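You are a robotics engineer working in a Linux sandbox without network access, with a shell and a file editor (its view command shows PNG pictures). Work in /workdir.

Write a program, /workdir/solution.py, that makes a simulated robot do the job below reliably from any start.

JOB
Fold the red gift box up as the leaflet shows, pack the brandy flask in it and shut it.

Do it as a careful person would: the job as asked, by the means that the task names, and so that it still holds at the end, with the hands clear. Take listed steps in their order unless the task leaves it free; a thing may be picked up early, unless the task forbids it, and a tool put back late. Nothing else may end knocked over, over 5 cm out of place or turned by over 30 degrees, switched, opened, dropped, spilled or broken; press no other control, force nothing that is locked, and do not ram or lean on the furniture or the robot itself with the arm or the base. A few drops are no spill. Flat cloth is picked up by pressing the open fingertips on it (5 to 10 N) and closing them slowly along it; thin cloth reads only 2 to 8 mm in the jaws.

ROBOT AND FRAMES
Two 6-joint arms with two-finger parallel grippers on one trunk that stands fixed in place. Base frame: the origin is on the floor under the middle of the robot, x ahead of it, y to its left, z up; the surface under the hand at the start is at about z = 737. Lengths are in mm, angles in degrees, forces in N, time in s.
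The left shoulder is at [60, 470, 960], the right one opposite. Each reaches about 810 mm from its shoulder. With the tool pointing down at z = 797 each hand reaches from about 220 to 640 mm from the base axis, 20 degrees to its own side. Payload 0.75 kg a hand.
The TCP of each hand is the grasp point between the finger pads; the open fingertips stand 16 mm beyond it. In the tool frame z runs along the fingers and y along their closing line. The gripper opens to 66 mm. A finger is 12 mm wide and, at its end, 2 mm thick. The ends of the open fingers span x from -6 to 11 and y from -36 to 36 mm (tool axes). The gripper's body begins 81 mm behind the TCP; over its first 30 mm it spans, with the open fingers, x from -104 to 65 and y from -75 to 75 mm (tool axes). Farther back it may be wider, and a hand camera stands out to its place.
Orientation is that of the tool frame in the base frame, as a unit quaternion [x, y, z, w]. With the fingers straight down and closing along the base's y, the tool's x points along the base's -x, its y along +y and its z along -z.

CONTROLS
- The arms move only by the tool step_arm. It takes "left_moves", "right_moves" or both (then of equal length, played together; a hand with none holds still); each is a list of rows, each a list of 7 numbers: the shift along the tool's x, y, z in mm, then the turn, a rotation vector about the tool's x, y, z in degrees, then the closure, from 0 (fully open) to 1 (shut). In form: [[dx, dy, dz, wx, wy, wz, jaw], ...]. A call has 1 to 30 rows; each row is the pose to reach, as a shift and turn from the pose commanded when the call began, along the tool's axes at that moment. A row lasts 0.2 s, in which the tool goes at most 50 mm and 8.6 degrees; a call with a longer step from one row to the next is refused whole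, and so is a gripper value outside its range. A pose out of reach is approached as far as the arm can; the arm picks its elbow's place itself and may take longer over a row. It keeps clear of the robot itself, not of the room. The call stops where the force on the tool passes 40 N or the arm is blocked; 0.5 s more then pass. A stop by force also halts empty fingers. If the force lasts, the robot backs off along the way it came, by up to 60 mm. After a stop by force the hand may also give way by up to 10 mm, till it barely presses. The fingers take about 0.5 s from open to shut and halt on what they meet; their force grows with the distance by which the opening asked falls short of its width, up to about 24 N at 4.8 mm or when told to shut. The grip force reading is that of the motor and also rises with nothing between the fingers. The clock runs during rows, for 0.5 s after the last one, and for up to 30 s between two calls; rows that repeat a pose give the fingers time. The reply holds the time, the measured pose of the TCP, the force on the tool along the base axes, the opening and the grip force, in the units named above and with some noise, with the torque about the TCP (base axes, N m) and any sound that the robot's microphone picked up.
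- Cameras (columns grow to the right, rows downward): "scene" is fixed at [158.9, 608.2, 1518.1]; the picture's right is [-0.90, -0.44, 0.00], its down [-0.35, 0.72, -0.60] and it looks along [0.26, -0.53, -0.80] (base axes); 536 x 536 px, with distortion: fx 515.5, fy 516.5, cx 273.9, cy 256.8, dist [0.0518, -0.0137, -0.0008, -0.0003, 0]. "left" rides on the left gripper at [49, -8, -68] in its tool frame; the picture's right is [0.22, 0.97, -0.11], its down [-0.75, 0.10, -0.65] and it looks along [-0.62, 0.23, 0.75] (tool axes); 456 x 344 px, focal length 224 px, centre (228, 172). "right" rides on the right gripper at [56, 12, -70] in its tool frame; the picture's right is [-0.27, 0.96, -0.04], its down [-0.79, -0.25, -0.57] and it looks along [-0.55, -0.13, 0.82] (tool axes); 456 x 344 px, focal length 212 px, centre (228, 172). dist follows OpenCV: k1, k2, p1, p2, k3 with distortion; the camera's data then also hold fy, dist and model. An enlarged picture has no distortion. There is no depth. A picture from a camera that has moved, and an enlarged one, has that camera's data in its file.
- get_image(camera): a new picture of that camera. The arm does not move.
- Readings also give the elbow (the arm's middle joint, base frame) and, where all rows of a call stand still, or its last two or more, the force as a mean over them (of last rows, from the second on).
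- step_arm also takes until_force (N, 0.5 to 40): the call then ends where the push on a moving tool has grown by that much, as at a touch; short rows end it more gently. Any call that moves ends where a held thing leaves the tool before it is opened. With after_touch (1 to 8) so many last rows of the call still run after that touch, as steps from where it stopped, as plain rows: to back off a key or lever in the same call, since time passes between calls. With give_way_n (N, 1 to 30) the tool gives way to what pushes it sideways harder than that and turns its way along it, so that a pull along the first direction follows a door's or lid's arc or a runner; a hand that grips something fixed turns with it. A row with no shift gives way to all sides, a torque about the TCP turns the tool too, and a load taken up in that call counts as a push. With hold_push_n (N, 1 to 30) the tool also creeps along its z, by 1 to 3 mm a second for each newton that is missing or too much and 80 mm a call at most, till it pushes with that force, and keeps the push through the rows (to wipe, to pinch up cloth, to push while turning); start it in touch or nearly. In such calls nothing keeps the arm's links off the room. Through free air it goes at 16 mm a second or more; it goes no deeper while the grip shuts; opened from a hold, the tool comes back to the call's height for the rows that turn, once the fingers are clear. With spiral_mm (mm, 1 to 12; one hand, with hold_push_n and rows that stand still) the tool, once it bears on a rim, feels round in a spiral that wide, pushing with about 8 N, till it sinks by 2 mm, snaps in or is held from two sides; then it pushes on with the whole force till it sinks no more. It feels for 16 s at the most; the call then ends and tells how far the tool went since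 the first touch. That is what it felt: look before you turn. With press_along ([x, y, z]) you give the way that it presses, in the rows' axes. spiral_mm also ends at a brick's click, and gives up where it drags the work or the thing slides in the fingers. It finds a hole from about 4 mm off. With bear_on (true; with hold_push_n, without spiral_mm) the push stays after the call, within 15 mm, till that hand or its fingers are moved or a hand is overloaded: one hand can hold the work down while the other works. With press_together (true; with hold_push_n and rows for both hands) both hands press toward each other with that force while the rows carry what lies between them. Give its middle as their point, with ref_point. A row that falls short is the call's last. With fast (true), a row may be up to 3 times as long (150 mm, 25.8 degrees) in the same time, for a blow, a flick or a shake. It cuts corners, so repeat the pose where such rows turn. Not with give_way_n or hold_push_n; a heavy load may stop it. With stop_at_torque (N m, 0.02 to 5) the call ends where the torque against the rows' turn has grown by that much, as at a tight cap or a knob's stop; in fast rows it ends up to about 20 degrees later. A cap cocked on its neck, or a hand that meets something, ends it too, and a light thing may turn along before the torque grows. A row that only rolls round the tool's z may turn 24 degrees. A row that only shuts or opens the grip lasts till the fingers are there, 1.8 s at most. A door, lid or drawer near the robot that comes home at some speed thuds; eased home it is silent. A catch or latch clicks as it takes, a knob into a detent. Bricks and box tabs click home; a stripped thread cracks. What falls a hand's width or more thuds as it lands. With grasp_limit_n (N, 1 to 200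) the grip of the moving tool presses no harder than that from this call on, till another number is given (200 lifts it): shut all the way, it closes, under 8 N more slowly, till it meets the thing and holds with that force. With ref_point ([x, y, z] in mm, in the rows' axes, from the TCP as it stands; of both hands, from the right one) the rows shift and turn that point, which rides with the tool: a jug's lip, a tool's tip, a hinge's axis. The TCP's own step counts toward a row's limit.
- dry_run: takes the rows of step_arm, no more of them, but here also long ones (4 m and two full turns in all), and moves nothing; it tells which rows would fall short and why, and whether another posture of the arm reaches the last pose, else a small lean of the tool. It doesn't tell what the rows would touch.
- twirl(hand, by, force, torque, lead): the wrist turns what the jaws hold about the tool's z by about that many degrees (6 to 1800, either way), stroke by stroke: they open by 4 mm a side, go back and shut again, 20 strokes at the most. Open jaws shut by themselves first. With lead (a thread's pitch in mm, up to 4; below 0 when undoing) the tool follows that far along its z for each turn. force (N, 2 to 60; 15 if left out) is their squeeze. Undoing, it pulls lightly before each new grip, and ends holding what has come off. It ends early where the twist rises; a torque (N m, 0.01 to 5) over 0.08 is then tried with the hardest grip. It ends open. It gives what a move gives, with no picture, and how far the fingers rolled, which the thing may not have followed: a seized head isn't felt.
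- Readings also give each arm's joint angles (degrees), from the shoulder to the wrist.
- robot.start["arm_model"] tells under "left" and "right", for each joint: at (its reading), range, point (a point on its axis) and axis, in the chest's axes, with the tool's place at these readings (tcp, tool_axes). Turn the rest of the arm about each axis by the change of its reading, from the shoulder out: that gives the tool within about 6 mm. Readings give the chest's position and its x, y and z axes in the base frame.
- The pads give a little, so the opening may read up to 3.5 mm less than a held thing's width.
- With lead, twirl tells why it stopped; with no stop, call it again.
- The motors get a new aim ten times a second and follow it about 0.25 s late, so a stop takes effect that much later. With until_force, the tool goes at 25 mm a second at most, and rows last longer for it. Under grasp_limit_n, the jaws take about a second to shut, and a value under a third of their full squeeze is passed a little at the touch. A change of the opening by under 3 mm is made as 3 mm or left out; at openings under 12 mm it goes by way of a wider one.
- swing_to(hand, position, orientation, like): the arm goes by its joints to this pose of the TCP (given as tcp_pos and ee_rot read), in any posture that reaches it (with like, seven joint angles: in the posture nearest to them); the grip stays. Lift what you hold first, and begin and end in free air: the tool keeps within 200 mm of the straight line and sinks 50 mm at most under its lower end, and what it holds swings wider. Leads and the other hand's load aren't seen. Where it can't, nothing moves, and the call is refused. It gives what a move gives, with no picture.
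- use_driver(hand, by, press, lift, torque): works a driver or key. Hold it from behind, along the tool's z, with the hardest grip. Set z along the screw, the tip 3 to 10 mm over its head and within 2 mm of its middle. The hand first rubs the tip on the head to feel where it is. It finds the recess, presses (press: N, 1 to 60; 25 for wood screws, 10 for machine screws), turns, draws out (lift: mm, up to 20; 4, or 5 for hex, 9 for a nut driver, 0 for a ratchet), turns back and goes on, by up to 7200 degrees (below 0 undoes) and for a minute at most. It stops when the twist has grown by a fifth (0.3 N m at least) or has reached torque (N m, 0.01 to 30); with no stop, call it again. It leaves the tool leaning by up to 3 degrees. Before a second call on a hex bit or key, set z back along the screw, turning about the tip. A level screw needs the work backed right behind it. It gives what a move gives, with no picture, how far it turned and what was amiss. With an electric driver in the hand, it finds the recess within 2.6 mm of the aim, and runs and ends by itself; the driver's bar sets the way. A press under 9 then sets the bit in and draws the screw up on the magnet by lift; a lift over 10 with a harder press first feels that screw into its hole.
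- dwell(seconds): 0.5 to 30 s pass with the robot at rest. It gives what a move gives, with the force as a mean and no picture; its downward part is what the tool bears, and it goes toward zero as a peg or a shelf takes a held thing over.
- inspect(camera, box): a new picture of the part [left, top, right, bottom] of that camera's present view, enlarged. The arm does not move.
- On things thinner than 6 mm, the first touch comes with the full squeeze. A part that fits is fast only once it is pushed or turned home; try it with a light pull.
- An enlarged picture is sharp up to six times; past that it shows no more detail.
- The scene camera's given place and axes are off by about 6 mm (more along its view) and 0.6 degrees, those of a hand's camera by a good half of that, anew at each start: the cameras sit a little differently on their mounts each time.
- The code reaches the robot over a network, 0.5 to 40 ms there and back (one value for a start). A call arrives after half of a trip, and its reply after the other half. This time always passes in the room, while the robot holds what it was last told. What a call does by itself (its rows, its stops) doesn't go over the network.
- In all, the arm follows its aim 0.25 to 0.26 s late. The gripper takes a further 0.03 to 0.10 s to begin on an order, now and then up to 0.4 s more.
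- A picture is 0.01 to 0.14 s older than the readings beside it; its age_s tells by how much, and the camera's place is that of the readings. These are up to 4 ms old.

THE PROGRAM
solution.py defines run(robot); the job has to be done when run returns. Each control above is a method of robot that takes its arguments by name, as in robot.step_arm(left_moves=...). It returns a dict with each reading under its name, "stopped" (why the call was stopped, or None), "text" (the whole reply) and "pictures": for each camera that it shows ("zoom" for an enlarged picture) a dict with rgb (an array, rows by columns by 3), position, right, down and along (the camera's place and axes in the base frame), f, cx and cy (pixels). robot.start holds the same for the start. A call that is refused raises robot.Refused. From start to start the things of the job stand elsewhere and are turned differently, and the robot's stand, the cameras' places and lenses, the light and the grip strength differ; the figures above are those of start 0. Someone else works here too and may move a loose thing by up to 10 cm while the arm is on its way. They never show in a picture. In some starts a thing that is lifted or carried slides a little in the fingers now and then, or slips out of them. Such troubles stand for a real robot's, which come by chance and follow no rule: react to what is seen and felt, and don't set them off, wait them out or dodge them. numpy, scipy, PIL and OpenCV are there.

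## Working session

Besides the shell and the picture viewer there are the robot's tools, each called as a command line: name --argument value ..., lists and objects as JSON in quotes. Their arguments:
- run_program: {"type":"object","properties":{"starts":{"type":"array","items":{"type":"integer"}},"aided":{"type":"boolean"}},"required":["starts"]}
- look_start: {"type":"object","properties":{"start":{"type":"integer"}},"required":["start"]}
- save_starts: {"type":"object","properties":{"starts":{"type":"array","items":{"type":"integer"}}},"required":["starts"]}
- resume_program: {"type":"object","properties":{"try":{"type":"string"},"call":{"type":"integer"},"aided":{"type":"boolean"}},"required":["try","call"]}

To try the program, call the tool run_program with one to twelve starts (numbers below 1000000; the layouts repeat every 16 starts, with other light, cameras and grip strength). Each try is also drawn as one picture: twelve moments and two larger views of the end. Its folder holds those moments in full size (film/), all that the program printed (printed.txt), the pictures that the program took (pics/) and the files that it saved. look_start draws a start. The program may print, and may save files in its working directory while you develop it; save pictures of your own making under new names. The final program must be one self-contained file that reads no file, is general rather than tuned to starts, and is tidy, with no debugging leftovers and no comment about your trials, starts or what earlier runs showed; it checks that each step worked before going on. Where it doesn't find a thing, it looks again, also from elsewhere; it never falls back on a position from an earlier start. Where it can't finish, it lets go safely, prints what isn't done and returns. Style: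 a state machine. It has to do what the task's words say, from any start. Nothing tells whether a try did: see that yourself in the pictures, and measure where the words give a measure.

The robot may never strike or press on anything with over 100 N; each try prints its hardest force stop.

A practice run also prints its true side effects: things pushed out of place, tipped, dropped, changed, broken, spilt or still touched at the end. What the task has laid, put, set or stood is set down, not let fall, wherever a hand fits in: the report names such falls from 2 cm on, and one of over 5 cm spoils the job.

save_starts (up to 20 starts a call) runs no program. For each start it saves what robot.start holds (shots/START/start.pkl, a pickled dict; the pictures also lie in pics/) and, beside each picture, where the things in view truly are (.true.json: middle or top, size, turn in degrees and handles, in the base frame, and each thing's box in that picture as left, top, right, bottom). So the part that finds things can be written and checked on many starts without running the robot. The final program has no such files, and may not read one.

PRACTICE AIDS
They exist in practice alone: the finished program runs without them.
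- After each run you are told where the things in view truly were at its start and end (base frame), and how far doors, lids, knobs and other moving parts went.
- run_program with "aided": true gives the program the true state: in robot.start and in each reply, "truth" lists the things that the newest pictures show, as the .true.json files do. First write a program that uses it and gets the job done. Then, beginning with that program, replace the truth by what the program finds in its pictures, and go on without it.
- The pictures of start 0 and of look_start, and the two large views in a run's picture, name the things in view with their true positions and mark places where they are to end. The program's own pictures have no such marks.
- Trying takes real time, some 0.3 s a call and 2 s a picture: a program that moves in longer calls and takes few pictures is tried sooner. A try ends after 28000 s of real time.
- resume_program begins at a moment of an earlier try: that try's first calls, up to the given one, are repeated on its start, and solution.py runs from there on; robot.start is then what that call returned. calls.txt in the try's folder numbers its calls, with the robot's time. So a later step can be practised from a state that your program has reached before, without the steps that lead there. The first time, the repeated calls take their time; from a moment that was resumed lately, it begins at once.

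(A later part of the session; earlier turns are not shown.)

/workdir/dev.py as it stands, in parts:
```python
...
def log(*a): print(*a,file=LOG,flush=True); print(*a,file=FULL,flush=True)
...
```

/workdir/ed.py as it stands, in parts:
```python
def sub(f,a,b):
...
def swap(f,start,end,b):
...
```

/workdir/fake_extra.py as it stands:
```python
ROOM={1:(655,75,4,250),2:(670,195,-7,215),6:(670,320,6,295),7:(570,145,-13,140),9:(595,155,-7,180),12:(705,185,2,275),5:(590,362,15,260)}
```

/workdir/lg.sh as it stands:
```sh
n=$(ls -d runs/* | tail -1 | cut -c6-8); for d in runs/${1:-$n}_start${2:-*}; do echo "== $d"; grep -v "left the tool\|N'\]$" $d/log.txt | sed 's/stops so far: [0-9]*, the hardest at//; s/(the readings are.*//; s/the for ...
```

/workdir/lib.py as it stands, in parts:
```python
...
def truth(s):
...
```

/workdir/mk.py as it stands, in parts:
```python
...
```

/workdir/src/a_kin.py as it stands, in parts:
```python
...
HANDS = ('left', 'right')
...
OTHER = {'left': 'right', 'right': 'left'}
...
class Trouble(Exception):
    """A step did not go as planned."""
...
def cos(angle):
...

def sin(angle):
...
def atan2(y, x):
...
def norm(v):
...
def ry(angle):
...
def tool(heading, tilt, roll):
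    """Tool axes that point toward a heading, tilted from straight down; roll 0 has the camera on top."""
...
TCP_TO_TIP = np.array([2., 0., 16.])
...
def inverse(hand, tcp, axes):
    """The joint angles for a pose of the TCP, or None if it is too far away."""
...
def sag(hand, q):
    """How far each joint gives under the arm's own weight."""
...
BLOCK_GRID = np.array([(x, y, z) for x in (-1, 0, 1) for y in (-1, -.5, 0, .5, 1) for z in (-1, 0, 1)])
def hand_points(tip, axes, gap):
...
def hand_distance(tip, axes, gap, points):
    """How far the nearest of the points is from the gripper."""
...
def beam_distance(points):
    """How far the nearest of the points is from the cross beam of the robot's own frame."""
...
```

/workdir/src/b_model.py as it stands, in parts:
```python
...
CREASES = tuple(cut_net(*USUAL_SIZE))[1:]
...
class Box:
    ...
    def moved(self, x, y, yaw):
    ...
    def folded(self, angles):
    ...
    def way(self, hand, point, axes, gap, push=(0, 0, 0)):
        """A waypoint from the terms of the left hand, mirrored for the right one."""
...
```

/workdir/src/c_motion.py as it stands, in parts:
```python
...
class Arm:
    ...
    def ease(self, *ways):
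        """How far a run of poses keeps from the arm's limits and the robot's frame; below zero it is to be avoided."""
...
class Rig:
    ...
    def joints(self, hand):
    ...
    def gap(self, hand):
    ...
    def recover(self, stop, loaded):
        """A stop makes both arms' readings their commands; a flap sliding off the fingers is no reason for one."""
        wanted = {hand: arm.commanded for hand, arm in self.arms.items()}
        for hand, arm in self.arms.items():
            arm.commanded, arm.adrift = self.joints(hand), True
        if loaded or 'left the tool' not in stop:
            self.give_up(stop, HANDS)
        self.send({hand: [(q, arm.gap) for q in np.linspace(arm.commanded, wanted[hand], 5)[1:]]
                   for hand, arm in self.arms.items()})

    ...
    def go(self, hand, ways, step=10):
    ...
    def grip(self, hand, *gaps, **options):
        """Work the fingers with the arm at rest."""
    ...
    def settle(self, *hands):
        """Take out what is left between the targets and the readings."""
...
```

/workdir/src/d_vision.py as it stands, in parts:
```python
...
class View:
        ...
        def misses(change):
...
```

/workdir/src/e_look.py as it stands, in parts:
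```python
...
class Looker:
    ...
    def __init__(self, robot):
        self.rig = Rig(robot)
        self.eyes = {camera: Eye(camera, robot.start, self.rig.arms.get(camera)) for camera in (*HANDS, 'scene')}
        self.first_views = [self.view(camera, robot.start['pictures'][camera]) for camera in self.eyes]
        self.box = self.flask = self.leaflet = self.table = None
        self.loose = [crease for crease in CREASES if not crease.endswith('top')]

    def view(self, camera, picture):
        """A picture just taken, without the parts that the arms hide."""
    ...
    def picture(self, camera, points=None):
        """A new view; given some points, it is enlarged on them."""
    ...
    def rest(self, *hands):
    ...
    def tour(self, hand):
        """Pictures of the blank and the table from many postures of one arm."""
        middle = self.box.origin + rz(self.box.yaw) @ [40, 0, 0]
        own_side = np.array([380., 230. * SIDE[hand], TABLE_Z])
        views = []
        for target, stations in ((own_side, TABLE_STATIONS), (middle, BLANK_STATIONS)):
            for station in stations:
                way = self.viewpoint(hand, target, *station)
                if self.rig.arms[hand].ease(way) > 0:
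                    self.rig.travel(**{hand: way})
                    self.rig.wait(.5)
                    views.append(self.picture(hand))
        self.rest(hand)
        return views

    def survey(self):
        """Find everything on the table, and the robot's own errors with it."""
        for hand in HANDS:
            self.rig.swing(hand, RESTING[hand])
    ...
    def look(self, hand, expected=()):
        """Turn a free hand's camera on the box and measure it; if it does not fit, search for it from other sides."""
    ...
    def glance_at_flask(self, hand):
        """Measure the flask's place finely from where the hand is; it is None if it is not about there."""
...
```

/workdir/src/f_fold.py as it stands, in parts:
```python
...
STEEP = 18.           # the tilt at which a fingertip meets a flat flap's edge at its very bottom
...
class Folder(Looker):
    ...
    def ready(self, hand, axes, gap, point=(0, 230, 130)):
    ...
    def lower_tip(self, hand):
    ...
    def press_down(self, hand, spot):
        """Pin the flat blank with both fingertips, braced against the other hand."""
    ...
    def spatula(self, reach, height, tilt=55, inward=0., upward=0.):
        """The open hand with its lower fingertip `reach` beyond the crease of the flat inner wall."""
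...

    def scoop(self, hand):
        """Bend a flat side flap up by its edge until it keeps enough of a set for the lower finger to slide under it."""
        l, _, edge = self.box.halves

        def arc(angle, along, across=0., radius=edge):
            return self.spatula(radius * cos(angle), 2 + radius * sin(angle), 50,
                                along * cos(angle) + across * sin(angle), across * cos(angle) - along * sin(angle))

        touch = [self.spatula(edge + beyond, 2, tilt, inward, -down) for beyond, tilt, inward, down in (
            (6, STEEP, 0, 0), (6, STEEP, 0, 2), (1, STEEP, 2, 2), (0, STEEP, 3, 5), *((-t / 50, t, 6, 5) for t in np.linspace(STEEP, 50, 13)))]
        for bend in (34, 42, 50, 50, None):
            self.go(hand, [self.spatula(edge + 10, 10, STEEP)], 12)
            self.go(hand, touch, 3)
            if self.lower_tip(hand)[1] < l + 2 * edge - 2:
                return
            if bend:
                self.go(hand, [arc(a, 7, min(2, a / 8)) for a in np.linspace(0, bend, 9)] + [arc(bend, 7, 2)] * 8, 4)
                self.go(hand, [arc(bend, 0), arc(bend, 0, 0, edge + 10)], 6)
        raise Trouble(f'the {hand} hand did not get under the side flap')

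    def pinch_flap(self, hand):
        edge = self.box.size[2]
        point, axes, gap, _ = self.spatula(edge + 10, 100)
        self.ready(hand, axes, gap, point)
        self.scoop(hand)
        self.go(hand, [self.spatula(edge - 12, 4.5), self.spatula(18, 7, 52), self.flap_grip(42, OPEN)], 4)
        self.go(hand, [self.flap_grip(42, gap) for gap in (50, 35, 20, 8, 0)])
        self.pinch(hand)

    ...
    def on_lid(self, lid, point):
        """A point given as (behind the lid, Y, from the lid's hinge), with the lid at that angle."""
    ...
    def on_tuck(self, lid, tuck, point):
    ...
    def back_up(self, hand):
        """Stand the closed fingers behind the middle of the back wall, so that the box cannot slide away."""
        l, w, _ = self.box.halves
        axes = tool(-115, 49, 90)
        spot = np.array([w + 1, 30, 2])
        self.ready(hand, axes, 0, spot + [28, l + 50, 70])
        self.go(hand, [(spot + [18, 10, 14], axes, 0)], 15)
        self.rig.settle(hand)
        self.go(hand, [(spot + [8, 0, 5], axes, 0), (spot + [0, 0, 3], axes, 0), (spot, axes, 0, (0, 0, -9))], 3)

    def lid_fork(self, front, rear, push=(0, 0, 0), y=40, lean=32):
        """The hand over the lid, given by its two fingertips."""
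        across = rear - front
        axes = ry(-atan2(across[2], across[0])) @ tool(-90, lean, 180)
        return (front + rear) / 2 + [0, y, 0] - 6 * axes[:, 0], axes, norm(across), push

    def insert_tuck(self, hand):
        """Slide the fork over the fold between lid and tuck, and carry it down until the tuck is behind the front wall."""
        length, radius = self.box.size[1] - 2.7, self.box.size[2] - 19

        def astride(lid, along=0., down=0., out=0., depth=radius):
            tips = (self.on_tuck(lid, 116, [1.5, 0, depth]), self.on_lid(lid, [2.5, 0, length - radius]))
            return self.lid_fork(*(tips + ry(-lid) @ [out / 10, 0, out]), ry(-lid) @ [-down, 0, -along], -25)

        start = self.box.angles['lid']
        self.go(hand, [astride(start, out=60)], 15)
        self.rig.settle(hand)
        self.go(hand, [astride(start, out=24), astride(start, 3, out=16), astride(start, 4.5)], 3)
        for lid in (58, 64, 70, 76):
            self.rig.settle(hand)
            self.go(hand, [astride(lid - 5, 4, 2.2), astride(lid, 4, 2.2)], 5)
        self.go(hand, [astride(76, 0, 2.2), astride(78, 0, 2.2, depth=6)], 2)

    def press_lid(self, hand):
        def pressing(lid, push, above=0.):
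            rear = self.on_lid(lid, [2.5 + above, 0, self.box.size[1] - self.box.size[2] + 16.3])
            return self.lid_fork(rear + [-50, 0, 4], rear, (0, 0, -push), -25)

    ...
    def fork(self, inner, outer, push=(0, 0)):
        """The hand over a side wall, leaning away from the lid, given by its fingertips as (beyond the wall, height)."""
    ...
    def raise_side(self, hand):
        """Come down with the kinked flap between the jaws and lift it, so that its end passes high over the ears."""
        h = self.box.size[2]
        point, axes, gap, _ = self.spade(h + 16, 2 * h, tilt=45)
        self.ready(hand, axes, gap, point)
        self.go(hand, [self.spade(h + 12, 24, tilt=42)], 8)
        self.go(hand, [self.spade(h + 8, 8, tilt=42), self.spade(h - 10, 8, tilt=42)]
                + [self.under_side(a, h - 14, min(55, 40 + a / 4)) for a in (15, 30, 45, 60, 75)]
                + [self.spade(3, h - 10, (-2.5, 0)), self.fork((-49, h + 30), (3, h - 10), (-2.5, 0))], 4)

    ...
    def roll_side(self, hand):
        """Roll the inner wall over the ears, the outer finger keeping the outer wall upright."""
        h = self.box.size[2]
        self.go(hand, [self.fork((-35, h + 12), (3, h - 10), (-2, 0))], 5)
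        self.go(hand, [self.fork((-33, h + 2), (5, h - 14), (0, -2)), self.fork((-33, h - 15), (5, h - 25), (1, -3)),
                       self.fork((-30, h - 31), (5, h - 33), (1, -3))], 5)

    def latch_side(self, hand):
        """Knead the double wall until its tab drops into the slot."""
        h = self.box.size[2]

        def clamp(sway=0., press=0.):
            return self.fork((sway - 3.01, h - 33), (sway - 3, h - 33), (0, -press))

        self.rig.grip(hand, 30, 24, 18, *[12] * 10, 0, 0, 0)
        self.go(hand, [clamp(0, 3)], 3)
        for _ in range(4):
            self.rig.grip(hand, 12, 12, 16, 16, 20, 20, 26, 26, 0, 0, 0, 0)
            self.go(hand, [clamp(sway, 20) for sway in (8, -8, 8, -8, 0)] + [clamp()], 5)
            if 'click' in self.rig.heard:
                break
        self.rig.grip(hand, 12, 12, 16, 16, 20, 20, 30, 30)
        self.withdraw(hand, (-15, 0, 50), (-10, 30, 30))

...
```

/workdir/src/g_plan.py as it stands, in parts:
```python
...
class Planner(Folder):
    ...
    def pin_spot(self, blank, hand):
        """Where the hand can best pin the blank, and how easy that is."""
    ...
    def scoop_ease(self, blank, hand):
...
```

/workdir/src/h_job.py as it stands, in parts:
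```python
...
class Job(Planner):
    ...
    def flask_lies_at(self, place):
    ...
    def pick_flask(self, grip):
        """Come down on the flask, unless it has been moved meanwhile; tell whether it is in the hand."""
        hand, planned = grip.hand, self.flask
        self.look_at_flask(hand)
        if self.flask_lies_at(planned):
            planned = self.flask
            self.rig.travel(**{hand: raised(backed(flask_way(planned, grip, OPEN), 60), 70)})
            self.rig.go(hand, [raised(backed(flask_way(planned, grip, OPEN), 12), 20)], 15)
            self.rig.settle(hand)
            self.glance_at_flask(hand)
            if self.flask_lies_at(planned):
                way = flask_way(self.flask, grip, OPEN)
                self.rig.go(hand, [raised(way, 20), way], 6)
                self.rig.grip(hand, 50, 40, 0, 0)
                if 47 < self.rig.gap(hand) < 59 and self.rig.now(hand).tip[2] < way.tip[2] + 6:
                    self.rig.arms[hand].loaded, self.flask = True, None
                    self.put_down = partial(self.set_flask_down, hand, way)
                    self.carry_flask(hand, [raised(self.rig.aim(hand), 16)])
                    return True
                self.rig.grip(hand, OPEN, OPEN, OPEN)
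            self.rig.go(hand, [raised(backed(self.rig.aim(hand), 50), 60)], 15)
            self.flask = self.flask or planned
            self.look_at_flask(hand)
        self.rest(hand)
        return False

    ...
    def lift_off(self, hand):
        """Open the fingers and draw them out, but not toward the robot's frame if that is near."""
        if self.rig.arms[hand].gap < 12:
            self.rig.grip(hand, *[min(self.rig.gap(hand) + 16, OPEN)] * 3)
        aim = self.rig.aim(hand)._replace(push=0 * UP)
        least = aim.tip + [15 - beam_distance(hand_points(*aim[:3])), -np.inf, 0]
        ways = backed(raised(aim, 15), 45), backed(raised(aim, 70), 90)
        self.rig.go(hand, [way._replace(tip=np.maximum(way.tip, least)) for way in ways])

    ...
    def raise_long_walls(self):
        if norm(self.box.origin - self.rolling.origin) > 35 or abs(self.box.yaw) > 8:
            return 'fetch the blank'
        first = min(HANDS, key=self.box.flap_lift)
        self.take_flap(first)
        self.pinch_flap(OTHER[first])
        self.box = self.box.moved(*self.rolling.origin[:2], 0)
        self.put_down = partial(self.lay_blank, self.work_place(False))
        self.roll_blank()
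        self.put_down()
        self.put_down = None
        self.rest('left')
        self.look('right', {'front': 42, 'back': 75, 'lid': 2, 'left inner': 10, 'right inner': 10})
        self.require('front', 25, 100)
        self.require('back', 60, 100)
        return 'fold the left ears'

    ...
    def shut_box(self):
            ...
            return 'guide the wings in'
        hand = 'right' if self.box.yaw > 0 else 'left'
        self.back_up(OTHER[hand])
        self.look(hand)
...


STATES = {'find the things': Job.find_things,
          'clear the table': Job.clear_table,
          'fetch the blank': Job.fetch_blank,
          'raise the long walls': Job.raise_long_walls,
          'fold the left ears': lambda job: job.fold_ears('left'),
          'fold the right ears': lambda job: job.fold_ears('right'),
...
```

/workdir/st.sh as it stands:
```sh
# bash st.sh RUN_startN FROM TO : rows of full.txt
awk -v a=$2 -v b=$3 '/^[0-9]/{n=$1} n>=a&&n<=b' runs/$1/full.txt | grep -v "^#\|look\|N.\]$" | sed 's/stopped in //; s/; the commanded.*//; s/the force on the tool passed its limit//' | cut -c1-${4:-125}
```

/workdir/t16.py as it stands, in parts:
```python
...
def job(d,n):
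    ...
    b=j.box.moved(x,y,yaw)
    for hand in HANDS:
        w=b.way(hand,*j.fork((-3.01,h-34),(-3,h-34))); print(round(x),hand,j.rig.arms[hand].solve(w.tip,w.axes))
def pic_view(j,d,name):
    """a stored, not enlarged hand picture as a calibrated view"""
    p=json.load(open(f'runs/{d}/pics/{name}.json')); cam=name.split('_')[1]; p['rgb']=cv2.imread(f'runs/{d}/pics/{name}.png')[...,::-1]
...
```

View /workdir/dbg/m.png

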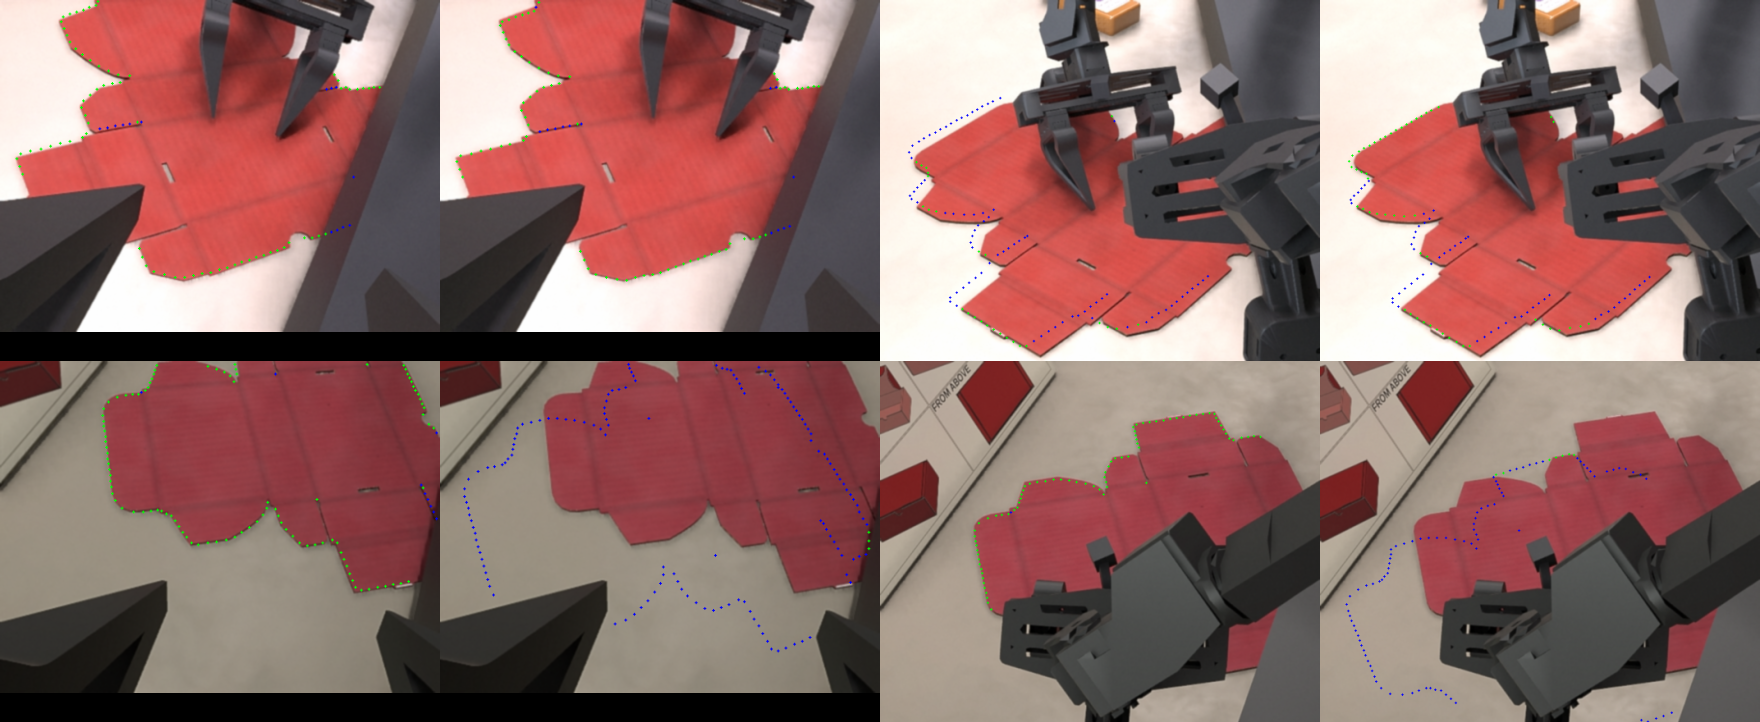

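```bash
cd /workdir && cat > e.py <<'E'
from ed import *
L,F,J,C,G='src/e_look.py','src/f_fold.py','src/h_job.py','src/c_motion.py','src/g_plan.py'
sub(L,"self.loose = [crease for crease in CREASES if not crease.endswith('top')]","self.loose = [crease for crease in CREASES if crease.endswith(('outer', 'inner'))]")
sub(L,"""                    views.append(self.picture(hand))
        self.rest(hand)
        return views

    def survey""","""                    views.append(self.picture(hand))
                    if len(views) % 4 == 1:
                        views.append(self.picture('scene', middle + BLOCK_GRID * [230, 230, 0]))
        self.rest(hand)
        return views

    def survey""")
sub(L,"""        for hand in HANDS:
            if sum(view.eye is self.eyes[hand] and np.sum(np.abs(miss) < 1) > 40 for view, miss in misses.items()) < 5:
                raise Trouble(f'the pictures of the {hand} hand do not agree')
""","""        for camera, eye in self.eyes.items():
            if sum(view.eye is eye and np.sum(np.abs(miss) < 1) > 40 for view, miss in misses.items()) < (5 if eye.arm else 1):
                raise Trouble(f'the pictures of the {camera} camera do not agree')
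""")
sub(J,"""        self.put_down = partial(self.lay_blank""","""        self.loose = [crease for crease in CREASES if not crease.endswith('top')]
        self.put_down = partial(self.lay_blank""")
sub(J,"""            self.glance_at_flask(hand)
            if self.flask_lies_at(planned):""","""            if grip.tilt < 30:
                self.glance_at_flask(hand)
            if self.flask_lies_at(planned):""")
sub(C,"""            arm.commanded, arm.adrift = self.joints(hand), True
        if loaded""","""            arm.commanded, arm.adrift = self.joints(hand) - sag(hand, self.joints(hand)), True
        if loaded""")
sub(C,"A stop makes both arms' readings their commands;","A stop leaves both arms commanded to stay where they are;")
sub(F,"self.fork((-49, h + 30), (3, h - 10), (-2.5, 0))]","self.fork((-30, h + 36), (3, h - 10), (-2.5, 0))]")
sub(F,"[self.fork((-35, h + 12), (3, h - 10), (-2, 0))]","[self.fork((-33, h + 12), (3, h - 10), (-2, 0))]")
sub(F,"""        self.go(hand, [clamp(0, 3)], 3)
        for _ in range(4):""","""        self.go(hand, [clamp(0, 3)], 3)
        if self.rig.gap(hand) > 28:
            raise Trouble(f'the {hand} inner wall did not roll over')
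        for _ in range(8):""")
sub(J,"if self.rig.arms[hand].gap < 12:","if self.rig.arms[hand].gap < max(12, self.rig.gap(hand) - 3):")
sub(F,"""        length, radius = self.box.size[1] - 2.7, self.box.size[2] - 19

        def astride(lid, along=0., down=0., out=0., depth=radius):
            tips = (self.on_tuck(lid, 116, [1.5, 0, depth]), self.on_lid(lid, [2.5, 0, length - radius]))
            return self.lid_fork(*(tips + ry(-lid) @ [out / 10, 0, out]), ry(-lid) @ [-down, 0, -along], -25)

        start = self.box.angles['lid']
""","""        start, astride = self.box.angles['lid'], self.astride
""")
sub(F,"""    def insert_tuck(self""","""    def astride(self, lid, along=0., down=0., out=0., depth=1.):
        \"\"\"One fingertip on the tuck and one on the lid, pushing along the lid and down on it.\"\"\"
        _, width, h = self.box.size
        tips = self.on_tuck(lid, 116, [1.5, 0, depth * (h - 20)]), self.on_lid(lid, [2.5, 0, width + 24 - 1.35 * h])
        return self.lid_fork(*(tips + ry(-lid) @ [out / 10, 0, out]), ry(-lid) @ [-down, 0, -along])

    def insert_tuck(self""")
sub(F,"astride(78, 0, 2.2, depth=6)","astride(78, 0, 2.2, depth=.25)")
sub(F,"def lid_fork(self, front, rear, push=(0, 0, 0), y=40, lean=32):","def lid_fork(self, front, rear, push):")
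sub(F,"tool(-90, lean, 180)\n        return (front + rear) / 2 + [0, y, 0]","tool(-90, 32, 180)\n        return (front + rear) / 2 + [0, -25, 0]")
sub(F,"rear, (0, 0, -push), -25)","rear, (0, 0, -push))")
E
python e.py
cat > t23.py <<'E'
from t16 import *
j=job('073_start1',492); b0=j.box
for x,y in ((330,15),(355,40)):
  for yaw in (-8,0,8,16,24):
    j.box=b0.moved(x,y,yaw); o=[]
    for hand in HANDS:
        W=[j.box.way(hand,*w) for w in (j.astride(50,out=60),j.astride(50),j.astride(64),j.astride(76),j.astride(78,depth=.25))]
        o+=[hand,round(j.ease(hand,*W)),'beam',round(min(beam_distance(hand_points(*w[:3])) for w in W)),'q5',[round(inverse(hand,w.tip-w.axes@TCP_TO_TIP,w.axes)[4]) for w in W]]
    print(x,y,yaw,*o,[round(w.gap) for w in W[3:]])
E
python t23.py
```

```text
330 15 -8 left -100 beam 11 q5 [31, 30, 10, 8, 30] right -6 beam 6 q5 [29, 25, 17, 22, 24] [36, 34]
330 15 0 left -3 beam 9 q5 [28, 25, 9, 14, 25] right -3 beam 9 q5 [30, 28, 13, 14, 27] [36, 34]
330 15 8 left -6 beam 6 q5 [26, 22, 13, 20, 21] right -1 beam 11 q5 [33, 32, 12, 7, 31] [36, 34]
330 15 16 left -7 beam 5 q5 [26, 21, 19, 27, 18] right -100 beam 14 q5 [37, 37, 16, 3, 37] [36, 34]
330 15 24 left -8 beam 4 q5 [29, 22, 25, 34, 18] right 0 beam 20 q5 [42, 42, 21, 8, 42] [36, 34]
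355 40 -8 left -100 beam 32 q5 [32, 31, 11, 8, 31] right 12 beam 30 q5 [33, 30, 20, 22, 29] [36, 34]
355 40 0 left -100 beam 30 q5 [28, 27, 8, 11, 26] right 5 beam 30 q5 [34, 33, 17, 14, 32] [36, 34]
355 40 8 left 1 beam 30 q5 [26, 23, 10, 17, 22] right -2 beam 32 q5 [37, 37, 17, 7, 36] [36, 34]
355 40 16 left 7 beam 29 q5 [25, 20, 15, 24, 18] right -7 beam 37 q5 [41, 41, 20, 2, 41] [36, 34]
355 40 24 left 8 beam 29 q5 [27, 20, 22, 31, 17] right 0 beam 44 q5 [46, 47, 25, 9, 47] [36, 34]
```

```bash
cd /workdir && cat > t23.py <<'E'
from t16 import *
j=job('073_start1',492); b0=j.box; l,w,h=b0.halves
for lean,yy,roll in ((32,-25,180),(20,-25,180),(10,-25,180),(0,-25,180),(10,0,180),(-10,0,180),(55,-25,180)):
  def lf(front,rear,push):
    across=rear-front; axes=ry(-atan2(across[2],across[0]))@tool(-90,lean,roll)
    return (front+rear)/2+[0,yy,0]-6*axes[:,0],axes,norm(across),push
  j.lid_fork=lf; o=[]
  for x,y in ((335,15),(355,40)):
   for yaw in (-4,4,12,20):
    j.box=b0.moved(x,y,yaw); e=[]
    for hand in HANDS:
        W=[j.box.way(hand,*w) for w in (j.astride(50,out=60),j.astride(50),j.astride(58),j.astride(64),j.astride(70),j.astride(76),j.astride(78,depth=.25))]
        e.append(round(j.ease(hand,*W)))
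    o.append(e)
  B=j.box.way('left',np.array([w+1,30,2]),tool(-115,49,90),0)
  print(lean,yy,*o,'hands',[round(hand_distance(*x[:3],hand_points(*B[:3]))) for x in W])
E
python t23.py
```

```text
32 -25 [-100, 0] [0, -1] [-2, -100] [-3, -3] [-100, 8] [-1, 2] [4, -6] [8, -4] hands [74, 37, 42, 48, 54, 55, 45]
20 -25 [1, -1] [-1, 1] [-3, 0] [-3, 2] [10, 0] [17, 1] [16, 1] [17, 1] hands [73, 31, 38, 43, 48, 52, 33]
10 -25 [0, -1] [2, 0] [2, -2] [3, -3] [13, -11] [12, -10] [11, -8] [8, -7] hands [71, 26, 31, 37, 43, 51, 24]
0 -25 [-2, -12] [-3, -10] [-5, -8] [-9, -6] [3, -100] [1, -100] [-1, -18] [-4, -16] hands [69, 19, 25, 32, 39, 47, 18]
10 0 [1, 0] [0, 1] [-3, 1] [-3, 4] [18, -3] [16, -3] [13, -2] [13, -2] hands [83, 48, 51, 55, 59, 64, 44]
-10 0 [-5, -16] [-7, -14] [-9, -11] [-13, -8] [0, -100] [-3, -100] [-5, -100] [-8, -19] hands [76, 29, 32, 37, 43, 50, 25]
55 -25 [-100, -100] [-100, -100] [-100, -100] [-100, -100] [-100, -100] [-100, -100] [-100, -100] [-100, -4] hands [77, 45, 51, 56, 56, 56, 54]
```

```bash
cd /workdir && cat t20.py | head -8 | cut -c1-200; python t20.py 073_start1 073_start8 073_start10 2>&1 | cut -c1-400; cat fake.py | cut -c1-220 | head -60
```

```text
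from t16 import *
for d in sys.argv[1:]:
    eyes,L=loads(open(f'runs/{d}/looks.pkl','rb').read())
    print(d,*[f"{t.origin[0]:.0f},{t.origin[1]:.0f},{t.yaw:.0f}" for st,_,_,_,_,_,t,_ in L if st[:4] in('pack','guid','shut')])
073_start1 351,14,-0 351,11,1 351,11,1 350,14,1 348,18,2 348,22,2 348,26,5 348,29,8 345,32,10 340,31,12 356,34,19 353,33,21 356,38,17 352,36,19 352,37,17
073_start8 355,15,0 355,14,0 355,14,0 354,15,1 353,16,2 353,17,2 354,18,3 355,19,5 353,23,8 348,22,10 350,17,11 345,15,13 345,14,13
073_start10 355,16,-0 357,15,1 357,15,1 356,17,2 354,18,3 354,20,6 356,23,10 357,29,14 354,31,16 350,29,18 348,34,11 345,33,13 350,41,7 346,40,9 357,43,6
"""python fake.py LAYOUTS: offline dry run; flags reach, beam, table, hand-hand and (in travel) hand-box clearances"""
import os; exec(open('/workdir/lib.py').read()); np.set_printoptions(precision=0)
class Fake(FakeRobot):
    class Refused(Exception): pass
    def any(s,**k): return {'text':'click'*any(f.name=='latch_side' for f in __import__('traceback').extract_stack()),'stopped':None,'pictures':{**s.start['pictures'],'zoom':s.start['pictures']['scene']}}
    inspect=dwell=get_image=step_arm=swing_to=any
Rig.joints=lambda g,h:g.arms[h].target if g.arms[h].target is not None else RESTING[h]
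Rig.gap=lambda g,h:max(53 if j.state in('clear the table','pack the flask') else 2,g.arms[h].gap)
class F(Job):
    lower_tip=lambda j,h:np.array([0,0,20.])
    def picture(s,*a): pass
    view=picture
    def glance_at_flask(s,*a): pass
    def look_at_flask(s,h): s.face(h, s.flask.origin, (-90, 5, 0, 300), (-60, 15, 0, 300), (-90, 30, 0, 340))
    def measure(s,v,ex): return s.box.folded(ex)
    def nudge_route(s):
        h,W=super().nudge_route(); u=(W[0].tip-W[1].tip)/12; p=W[1].tip-4*u; r=p-s.box.rim().points.mean(0); a=np.degrees(np.cross(u,r)[2]/(GYRATION**2+r@r))*25*(len(W)-2)
        out.append(f'nudge {h[0]} at {s.box.local("left",p)[:2]} by {25*(len(W)-2)}'); s.box=s.box.moved(*(W[-1].tip+rz(a)@(s.box.origin-W[1].tip))[:2],s.box.yaw+a); out.append(f'{s.box.origin[:2]} {s.box.yaw:.0f}'); s.n
    def packing_grip(s,f):
        g=super().packing_grip(f)
        if s.state=="pack the flask" and f is s.flask: out.append(f"pe{g[0]:.0f}")
        return g
    def parking_move(s):
        g,p=super().parking_move(); out.append(f'park {g.hand[0]}{g.tilt},{g.along} e{s.grip_ease(s.flask,g):.0f} {p.origin[:2]}'); return g,p
    def survey(s):
        for h in HANDS: s.rig.swing(h,RESTING[h])
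        z=L[2]-1.5; s.box=Box([L[0],L[1],z],L[3],L[4:7]); s.flask=Place(np.array([L[7],L[8],z]),L[9]); x,y,a,e=ROOM.get(i,(L[0]+300,L[1],0,L[0]-150))
        s.leaflet=Place(np.array([x,y,z]),a); s.table=np.minimum((TABLE_X-e)*cos(a)+TABLE_Y*sin(a),TABLE_Y+440)
exec(open('fake_extra.py').read())
play=Rig.play
def checked(g,paths):
    f=sys._getframe(1); tr=f.f_code.co_name=='travel'
    while isinstance(f.f_locals.get('self'),Rig) or f.f_code.co_name in('go','go_both','ready','withdraw','face','look','rest'): f=f.f_back
    up=lambda k,v:v<6 and worst.__setitem__((f.f_code.co_name,k),min(worst.get((f.f_code.co_name,k),1e9),v))
    R=j.box.rim().points
    for i in range(0,max(map(len,paths.values())),2):
        A={}
        for h in HANDS:
            q,gap=paths[h][i][:2] if h in paths else (g.arms[h].target,g.arms[h].gap); A[h]=(*g.arms[h].pose(q),gap); P=hand_points(*A[h])
            if h in paths:
                up(h[0]+'table',P[:225,2].min()-j.box.origin[2]); up(h[0]+'beam',beam_distance(P)); up(h[0]+'q4',q[4]-2); up(h[0]+'reach',540-norm(chain(h,q)[2][3]-shoulder(h))); up(h[0]+'leaf',j.off_leaflet(P-(P[:,2:]-7
                if tr: up(h[0]+'box',hand_distance(*A[h],R)-8)
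        up('hands',min(hand_distance(*A[a],hand_points(*A[b])) for a,b in (HANDS,HANDS[::-1])))
    play(g,paths)
Rig.play=checked
for i in map(int,sys.argv[1:]):
    L=LAY[i]; j=F(Fake()); j.state=next(iter(STATES)); worst={}; out=[]; t=time.time()
    try:
        for _ in range(30):
            if j.state: j.state=STATES[j.state](j)
    except Trouble as e: out.append(f'TROUBLE {j.state}: {e}')
    print(i,j.state or '',j.rolling.origin[:2],*out,'|',*[f'{a}.{b}={v:.0f}' for (a,b),v in worst.items()],f'{time.time()-t:.0f}s',flush=True)
```

```bash
cd /workdir && cat > e.py <<'E'
from ed import *
L,F,J,C,G='src/e_look.py','src/f_fold.py','src/h_job.py','src/c_motion.py','src/g_plan.py'
sub(F,"tool(-90, 32, 180)\n        return (front + rear) / 2 + [0, -25, 0]","tool(-90, 15, 180)\n        return (front + rear) / 2 + [0, -10, 0]")
sub(J,"hand = 'right' if self.box.yaw > 0 else 'left'","hand = max(HANDS, key=lambda hand: self.ease(hand, *(self.box.way(hand, *self.astride(lid)) for lid in (50, 64, 76))))")
sub(F,"spot = np.array([w + 1, 30, 2])","spot = np.array([w + 1, 15, 2])")
E
python e.py; cat > exp.py <<'E'
def trial(j):
    hand=max(HANDS,key=lambda hand:j.scoop_ease(j.box,hand)); other=OTHER[hand]
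    j.box=j.box.folded({k:0 for k in j.box.angles}); j.loose=[]
    j.press_down(other,j.pin_spot(j.box,other)[0]); j.look(hand)
    l,_,edge=j.box.halves
    point,axes,gap,_=j.spatula(edge+10,100); j.ready(hand,axes,gap,point)
    def st():
        A=j.truth()[1]; o,t,i=(A.get(f'{hand} {k}',0) for k in('outer','top','inner')); p=j.lower_tip(hand)-[25,l+2*edge+4,0]
        return f"{p[0]:.0f},{p[1]:.1f},{p[2]:.1f}/{edge*(sin(o)+sin(o+t+i))+6.7*sin(o+t):.1f}"
    for tilt,F,down in ((50,7,5),(50,4,5),(50,11,5),(18,7,5),(18,4,5),(18,11,5),(32,7,5),(5,7,5),(18,7,2),(18,7,9),(62,7,5)):
      try:
        j.go(hand,[j.spatula(edge+10,10,min(tilt,STEEP))],12); s=min(tilt,STEEP)
        j.go(hand,[j.spatula(edge+b,2,t,i,-d) for b,t,i,d in ((6,s,0,0),(6,s,0,2),(1,s,2,2),(0,s,3,down))],3); o=[st()]
        j.go(hand,[j.spatula(edge-t/50,2,t,F-1,-down) for t in np.linspace(s,tilt,2+int((tilt-s)/3))],3); o.append(st())
        for A in ((0,4),(8,),(12,)):
            j.go(hand,[j.spatula(edge*cos(a),2+edge*sin(a),tilt,F,0) for a in A],4); o.append(st())
        j.go(hand,[j.spatula(edge,14,tilt),j.spatula(edge+10,14,tilt)],6)
        log(tilt,F,down,*o,'rest',st().split('/')[1])
      except Trouble as t: log(tilt,F,t); break
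    return None
STATES['fetch the blank']=trial
E
python mk.py dev 073_start3:114
```

```text
(no output)
```

resume_program --try "073_start3" --call 114 --aided true

```text
start 3: the program ran to its end; ended at 362 s after 86 calls; force stops 0; side effects: gift box is still touched; gift box back is still touched; picture: runs/074_start3/film.png
truly, at the start (base frame, mm): red gift box middle [276.0, 203.0, 743.0], turned -75.0 degrees; brandy flask middle [449.0, 6.0, 754.0], turned 12.0 degrees; red gift box inside top [280.0, 204.0, 745.0], turned -75.0 degrees; red gift box right inner wall middle [322.0, 35.0, 743.0], turned to -0.0 degrees (shut 90.0, open 0.0); red gift box right wall top middle [314.0, 63.0, 743.0], turned to -0.0 degrees (shut 90.0, open 0.0); red gift box right outer wall middle [306.0, 92.0, 743.0], turned to -0.0 degrees (shut 90.0, open 0.0); red gift box right front ear middle [228.0, 78.0, 743.0], turned to -0.0 degrees (shut 90.0, open 0.0); red gift box right back ear middle [381.0, 120.0, 743.0], turned to 0.0 degrees (shut 90.0, open 0.0); red gift box front wall middle [199.0, 182.0, 743.0], turned to 0.0 degrees (shut 90.0, open 0.0); red gift box right lid wing middle [456.0, 153.0, 743.0], turned to 0.0 degrees (shut 90.0, open 0.0); red gift box back wall middle [354.0, 225.0, 743.0], turned to -0.0 degrees (shut 90.0, open 0.0); red gift box left lid wing middle [405.0, 339.0, 743.0], turned to 0.0 degrees (shut 90.0, open 0.0); red gift box left back ear middle [323.0, 328.0, 743.0], turned to 0.0 degrees (shut 90.0, open 0.0); red gift box lid middle [429.0, 246.0, 743.0], turned to -0.0 degrees (shut 90.0, open 0.0); red gift box left wall top middle [237.0, 343.0, 743.0], turned to -0.0 degrees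 (shut 90.0, open 0.0); red gift box left outer wall middle [245.0, 314.0, 743.0], turned to -0.0 degrees (shut 90.0, open 0.0)
truly, at the end (base frame, mm): red gift box middle [271.0, 179.0, 743.0], turned -83.0 degrees; brandy flask middle [579.0, -244.0, 754.0], turned -6.0 degrees; red gift box inside top [275.0, 180.0, 745.0], turned -83.0 degrees; red gift box back wall middle [351.0, 189.0, 743.0], turned to 0.0 degrees (shut 90.0, open 0.0); red gift box right inner wall middle [292.0, 6.0, 745.0], turned to 1.1 degrees (shut 90.0, open 0.0); red gift box right wall top middle [288.0, 35.0, 744.0], turned to 1.0 degrees (shut 90.0, open 0.0); red gift box front wall middle [191.0, 170.0, 743.0], turned to 0.0 degrees (shut 90.0, open 0.0); red gift box left outer wall middle [257.0, 294.0, 743.0], turned to 0.0 degrees (shut 90.0, open 0.0); red gift box right outer wall middle [285.0, 65.0, 743.0], turned to 0.1 degrees (shut 90.0, open 0.0); red gift box left back ear middle [336.0, 296.0, 743.0], turned to 0.0 degrees (shut 90.0, open 0.0); red gift box right back ear middle [362.0, 82.0, 743.0], turned to 0.0 degrees (shut 90.0, open 0.0); red gift box lid middle [429.0, 199.0, 743.0], turned to -0.0 degrees (shut 90.0, open 0.0); red gift box left wall top middle [253.0, 324.0, 743.0], turned to -0.0 degrees (shut 90.0, open 0.0); red gift box left front ear middle [179.0, 277.0, 743.0], turned to 0.0 degrees (shut 90.0, open 0.0); red gift box left lid wing middle [419.0, 295.0, 743.0], turned to 0.0 degrees (shut 90.0, open 0.0); red gift box left inner wall middle [250.0, 353.0, 743.0], turned to -0.0 degrees (shut 90.0, open 0.0)
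truly, parts that move: red gift box right inner wall turns from 90 (shut) to 0 (open) degrees: -0 at the start, -0 to 5.9 on the way, 1.1 at the end; red gift box right wall top turns from 90 (shut) to 0 (open) degrees: -0 at the start, -0 to 5.3 on the way, 1 at the end; red gift box right outer wall turns from 90 (shut) to 0 (open) degrees: -0 at the start, -0 to 2.8 on the way, 0.1 at the end; red gift box right front ear turns from 90 (shut) to 0 (open) degrees: -0 at the start, -0 to -0 on the way, 0 at the end; red gift box right back ear turns from 90 (shut) to 0 (open) degrees: 0 at the start, 0 to 0 on the way, 0 at the end; red gift box front wall turns from 90 (shut) to 0 (open) degrees: 0 at the start, 0 to 0 on the way, 0 at the end; red gift box right lid wing turns from 90 (shut) to 0 (open) degrees: 0 at the start, 0 to 0 on the way, 0 at the end; red gift box back wall turns from 90 (shut) to 0 (open) degrees: -0 at the start, -0 to -0 on the way, 0 at the end
```

```bash
cd /workdir && bash lg.sh
```

```text
== runs/074_start3
#114 blank; 50 7 5 -4,-2.9,2.8/0.0 -15,-13.0,4.1/0.0 -20,-15.1,7.8/0.0 -20,-14.8,10.2/0.0 -19,-15.2,14.1/0.0 rest 0.0
50 4 5 -5,-2.8,2.8/0.0 -4,-6.1,3.9/0.0 -9,-8.6,7.3/0.0 -10,-8.1,9.8/0.0 -9,-8.9,14.4/0.0 rest 0.0
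50 11 5 -5,-0.9,0.2/0.0 -4,-1.7,1.4/0.8 -5,-1.9,2.5/1.8 -5,-2.1,6.5/6.2 -5,-2.8,11.5/11.1 rest 2.1
18 7 5 -6,-1.0,0.2/0.0 -6,-1.4,0.2/0.0 -5,-1.9,0.3/0.2 -5,-1.9,2.3/2.2 -5,-2.0,5.2/4.9 rest 3.5
18 4 5 -6,-1.2,0.1/0.6 -6,-1.4,0.4/0.7 -6,-1.6,2.1/2.3 -5,-1.8,5.4/5.7 -6,-2.1,8.7/9.2 rest 3.2
18 11 5 -4,-1.4,0.2/0.3 -4,-1.9,0.0/0.3 -4,-2.0,0.1/0.3 -4,-2.1,0.5/0.7 -4,-1.8,3.6/3.9 rest 3.4
32 7 5 -6,-1.3,0.0/0.6 -6,-1.8,0.7/1.0 -6,-2.0,0.8/1.0 -6,-1.9,3.6/4.0 -6,-2.1,8.5/9.0 rest 3.4
5 7 5 -3,-1.5,-0.3/0.0 -3,-1.9,0.1/0.4 -3,-1.9,0.1/0.4 -3,-1.9,2.2/2.2 -3,-2.0,5.2/5.4 rest 3.1
18 7 2 -5,-1.6,1.0/2.6 -5,-1.9,1.2/2.8 -4,-2.1,1.3/2.8 -4,-2.3,4.4/5.8 -4,-2.6,7.5/9.3 rest 3.1
18 7 9 -5,-1.3,-0.0/0.1 -5,-1.6,-0.0/0.1 -5,-2.1,0.3/0.1 -4,-2.1,2.8/2.5 -4,-2.3,6.6/6.8 rest 3.7
62 7 5 -4,-1.8,0.3/0.6 -3,-2.2,1.7/1.5 -5,-2.2,3.9/3.3 -6,-2.4,9.1/9.0 -21,-15.4,15.4/2.3 rest 2.3
#200 None; 
```

```bash
cd /workdir && cp exp.py old/exp_scoop.py && echo > exp.py && cat > e.py <<'E'
from ed import *
L,F,J,C,G='src/e_look.py','src/f_fold.py','src/h_job.py','src/c_motion.py','src/g_plan.py'
swap(F,"    def scoop(self, hand):","    def pinch_flap(",'''    def touch_flap(self, hand):
        """Set the lower fingertip on the table and slide it up to the side flap's edge; tell the table's height."""
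        edge = self.box.size[2]
        self.go(hand, [self.spatula(edge + 11, 8, STEEP)], 12)
        self.rig.settle(hand)
        self.go(hand, [self.spatula(edge + 9, 1, STEEP, 0, -down) for down in (0, 5)], 3)
        table = self.lower_tip(hand)[2]
        self.go(hand, [self.spatula(edge + beyond, 1, STEEP, inward, -down) for beyond, inward, down in ((7, 0, 2), (1, 2, 2), (0, 4, 5))], 3)
        return table

    def scoop(self, hand):
        """Bend a flat side flap up by its edge until it keeps enough of a set for the lower finger to slide under it."""
        l, _, edge = self.box.halves

        def arc(angle, along, across=0., radius=edge):
            return self.spatula(radius * cos(angle), 2 + radius * sin(angle), STEEP,
                                along * cos(angle) + across * sin(angle), across * cos(angle) - along * sin(angle))

        for bend in (34, 42, 50, 50, None):
            table = self.touch_flap(hand)
            self.go(hand, [self.spatula(edge - tilt / 50, 2, tilt, 6, -5) for tilt in np.linspace(STEEP, 50, 13)], 3)
            _, y, z = self.lower_tip(hand)
            if y < l + 2 * edge - 2 and z < table + 2.8:
                return
            self.go(hand, [self.spatula(edge + 4, 6, 40)], 6)
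            if bend:
                self.touch_flap(hand)
                self.go(hand, [arc(a, 7, min(2, a / 8)) for a in np.linspace(0, bend, 9)] + [arc(bend, 7, 2)] * 8, 4)
                self.go(hand, [arc(bend, 0), arc(bend, 0, 0, edge + 10)], 6)
        raise Trouble(f'the {hand} hand did not get under the side flap')

''')
E
python e.py; grep -n "def pinch_flap" -B3 src/f_fold.py; for d in runs/073_*; do grep -h "scoop+12" $d/full.txt | grep -o "[0-9]* g66" | cut -d' ' -f1 | tr '\n' ' '; done; python mk.py dev 073_start4:179 "stop=fold the right ears" max=1
```

```text
113-                self.go(hand, [arc(bend, 0), arc(bend, 0, 0, edge + 10)], 6)
114-        raise Trouble(f'the {hand} hand did not get under the side flap')
115-
116:    def pinch_flap(self, hand):
28 28 29 28 27 27 29 27 26 26 29 27 29 26 27 26 26 26 29 27 27 28 27 28 27 28 27 27 29 28 
```

resume_program --try "073_start4" --call 179 --aided true

```text
start 4: the program ran to its end; ended at 540 s after 37 calls; force stops 0; side effects: none; picture: runs/075_start4/film.png
truly, at the start (base frame, mm): red gift box middle [289.0, 98.0, 745.0], turned -99.0 degrees; brandy flask middle [391.0, -246.0, 756.0], turned 98.0 degrees; red gift box inside top [294.0, 97.0, 746.0], turned -99.0 degrees; red gift box left back ear middle [384.0, 203.0, 745.0], turned to 0.0 degrees (shut 90.0, open 0.0); red gift box left outer wall middle [307.0, 218.0, 745.0], turned to -0.0 degrees (shut 90.0, open 0.0); red gift box left wall top middle [311.0, 245.0, 745.0], turned to 0.0 degrees (shut 90.0, open 0.0); red gift box left inner wall middle [315.0, 271.0, 745.0], turned to 0.0 degrees (shut 90.0, open 0.0); red gift box left lid wing middle [462.0, 176.0, 745.0], turned to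 0.0 degrees (shut 90.0, open 0.0); red gift box back wall middle [368.0, 86.0, 745.0], turned to -0.0 degrees (shut 90.0, open 0.0); red gift box right inner wall middle [264.0, -75.0, 745.0], turned to 0.0 degrees (shut 90.0, open 0.0); red gift box left front ear middle [230.0, 226.0, 745.0], turned to -0.0 degrees (shut 90.0, open 0.0); red gift box right wall top middle [267.0, -49.0, 745.0], turned to 0.0 degrees (shut 90.0, open 0.0); red gift box right back ear middle [349.0, -30.0, 745.0], turned to 0.0 degrees (shut 90.0, open 0.0); red gift box lid middle [445.0, 75.0, 745.0], turned to -0.0 degrees (shut 90.0, open 0.0); red gift box right outer wall middle [271.0, -22.0, 745.0], turned to -0.0 degrees (shut 90.0, open 0.0); red gift box front wall middle [211.0, 110.0, 745.0], turned to 0.0 degrees (shut 90.0, open 0.0)
truly, at the end (base frame, mm): red gift box middle [361.0, -5.0, 745.0], turned -86.0 degrees; brandy flask middle [459.0, -401.0, 756.0], turned -51.0 degrees; red gift box inside top [365.0, -5.0, 746.0], turned -86.0 degrees; red gift box right inner wall middle [374.0, -179.0, 749.0], turned to 7.6 degrees (shut 90.0, open 0.0); red gift box right lid wing middle [450.0, -102.0, 844.0], turned to 1.2 degrees (shut 90.0, open 0.0); red gift box right wall top middle [372.0, -153.0, 745.0], turned to 1.7 degrees (shut 90.0, open 0.0); red gift box right front ear middle [301.0, -128.0, 763.0], turned to 1.2 degrees (shut 90.0, open 0.0); red gift box right outer wall middle [370.0, -126.0, 745.0], turned to 0.6 degrees (shut 90.0, open 0.0); red gift box right back ear middle [432.0, -118.0, 766.0], turned to -1.2 degrees (shut 90.0, open 0.0); red gift box tuck flap middle [458.0, 2.0, 915.0], turned to 1.4 degrees (shut 90.0, open 0.0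)
truly, parts that move: red gift box left back ear turns from 90 (shut) to 0 (open) degrees: 0 at the start, -3.9 to 0 on the way, -1.2 at the end; red gift box left outer wall turns from 90 (shut) to 0 (open) degrees: -0 at the start, -5.8 to 13.1 on the way, 0.2 at the end; red gift box left wall top turns from 90 (shut) to 0 (open) degrees: 0 at the start, -5.1 to 10.1 on the way, 0 at the end; red gift box left inner wall turns from 90 (shut) to 0 (open) degrees: 0 at the start, 0 to 43.7 on the way, 16.9 at the end; red gift box left lid wing turns from 90 (shut) to 0 (open) degrees: 0 at the start, 0 to 0 on the way, 0 at the end; red gift box back wall turns from 90 (shut) to 0 (open) degrees: -0 at the start, -0 to 137.1 on the way, 71.7 at the end; red gift box right inner wall turns from 90 (shut) to 0 (open) degrees: 0 at the start, 0 to 23.5 on the way, 7.6 at the end; red gift box left front ear turns from 90 (shut) to 0 (open) degrees: -0 at the start, -0 to 112.6 on the way, 65.2 at the end
fold the left ears: the left front ear crease stands at 66 degrees
```

```bash
cd /workdir && bash lg.sh; bash st.sh 075_start4 179 207 125 | grep -v ready
```

```text
== runs/075_start4
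#179 ears;   TROUBLE 204 ['<lambda>', 'fold_ears', 'require'] the left front ear crease stands at 66 degrees
#216 ears; 
186 take_front_wall+6 [1 1 1] t0 r -69,44,16 g66 F8
187 take_front_wall+7 front=69 [7 2 1] t0 r -58,41,21 g7 F6
188 take_front_wall+9 front=75 [ 6 0 -0] t2 r -57,42,26 g7 F9
189 pinch+1 [7 0 1] t2 r -56,42,26 g7 F10
190 take_front_wall+12 [ 8 -2 -0] t2 r -55,44,26 g7 F10
191 hold+14 front=78 [ 7 -3 -0] t0 r -56,45,22 g7 F9
197 wipe_ear+11 [1 0 0] t0 l -89,124,16 g0 F8 r -61,42,21 g7 F8
198 wipe_ear+12 front=82 lfe=112 [ -2 -11 0] t0 l -29,74,16 g0 F7 r -61,48,15 g6 F5
199 wipe_ear+13 front=90 [ -5 -12 0] t0 l -30,73,16 g0 F6 r -61,48,15 g2 F6
200 wipe_ear+14 lfe=65 [ -5 -12 0] t0 l -31,183,86 g0 F11 r -61,48,15 g2 F6
  TROUBLE 204 ['<lambda>', 'fold_ears', 'require'] the left front ear crease stands at 66 degrees
207 withdraw+4 [1 2 1] t0 r -56,35,15 g2 F7
```

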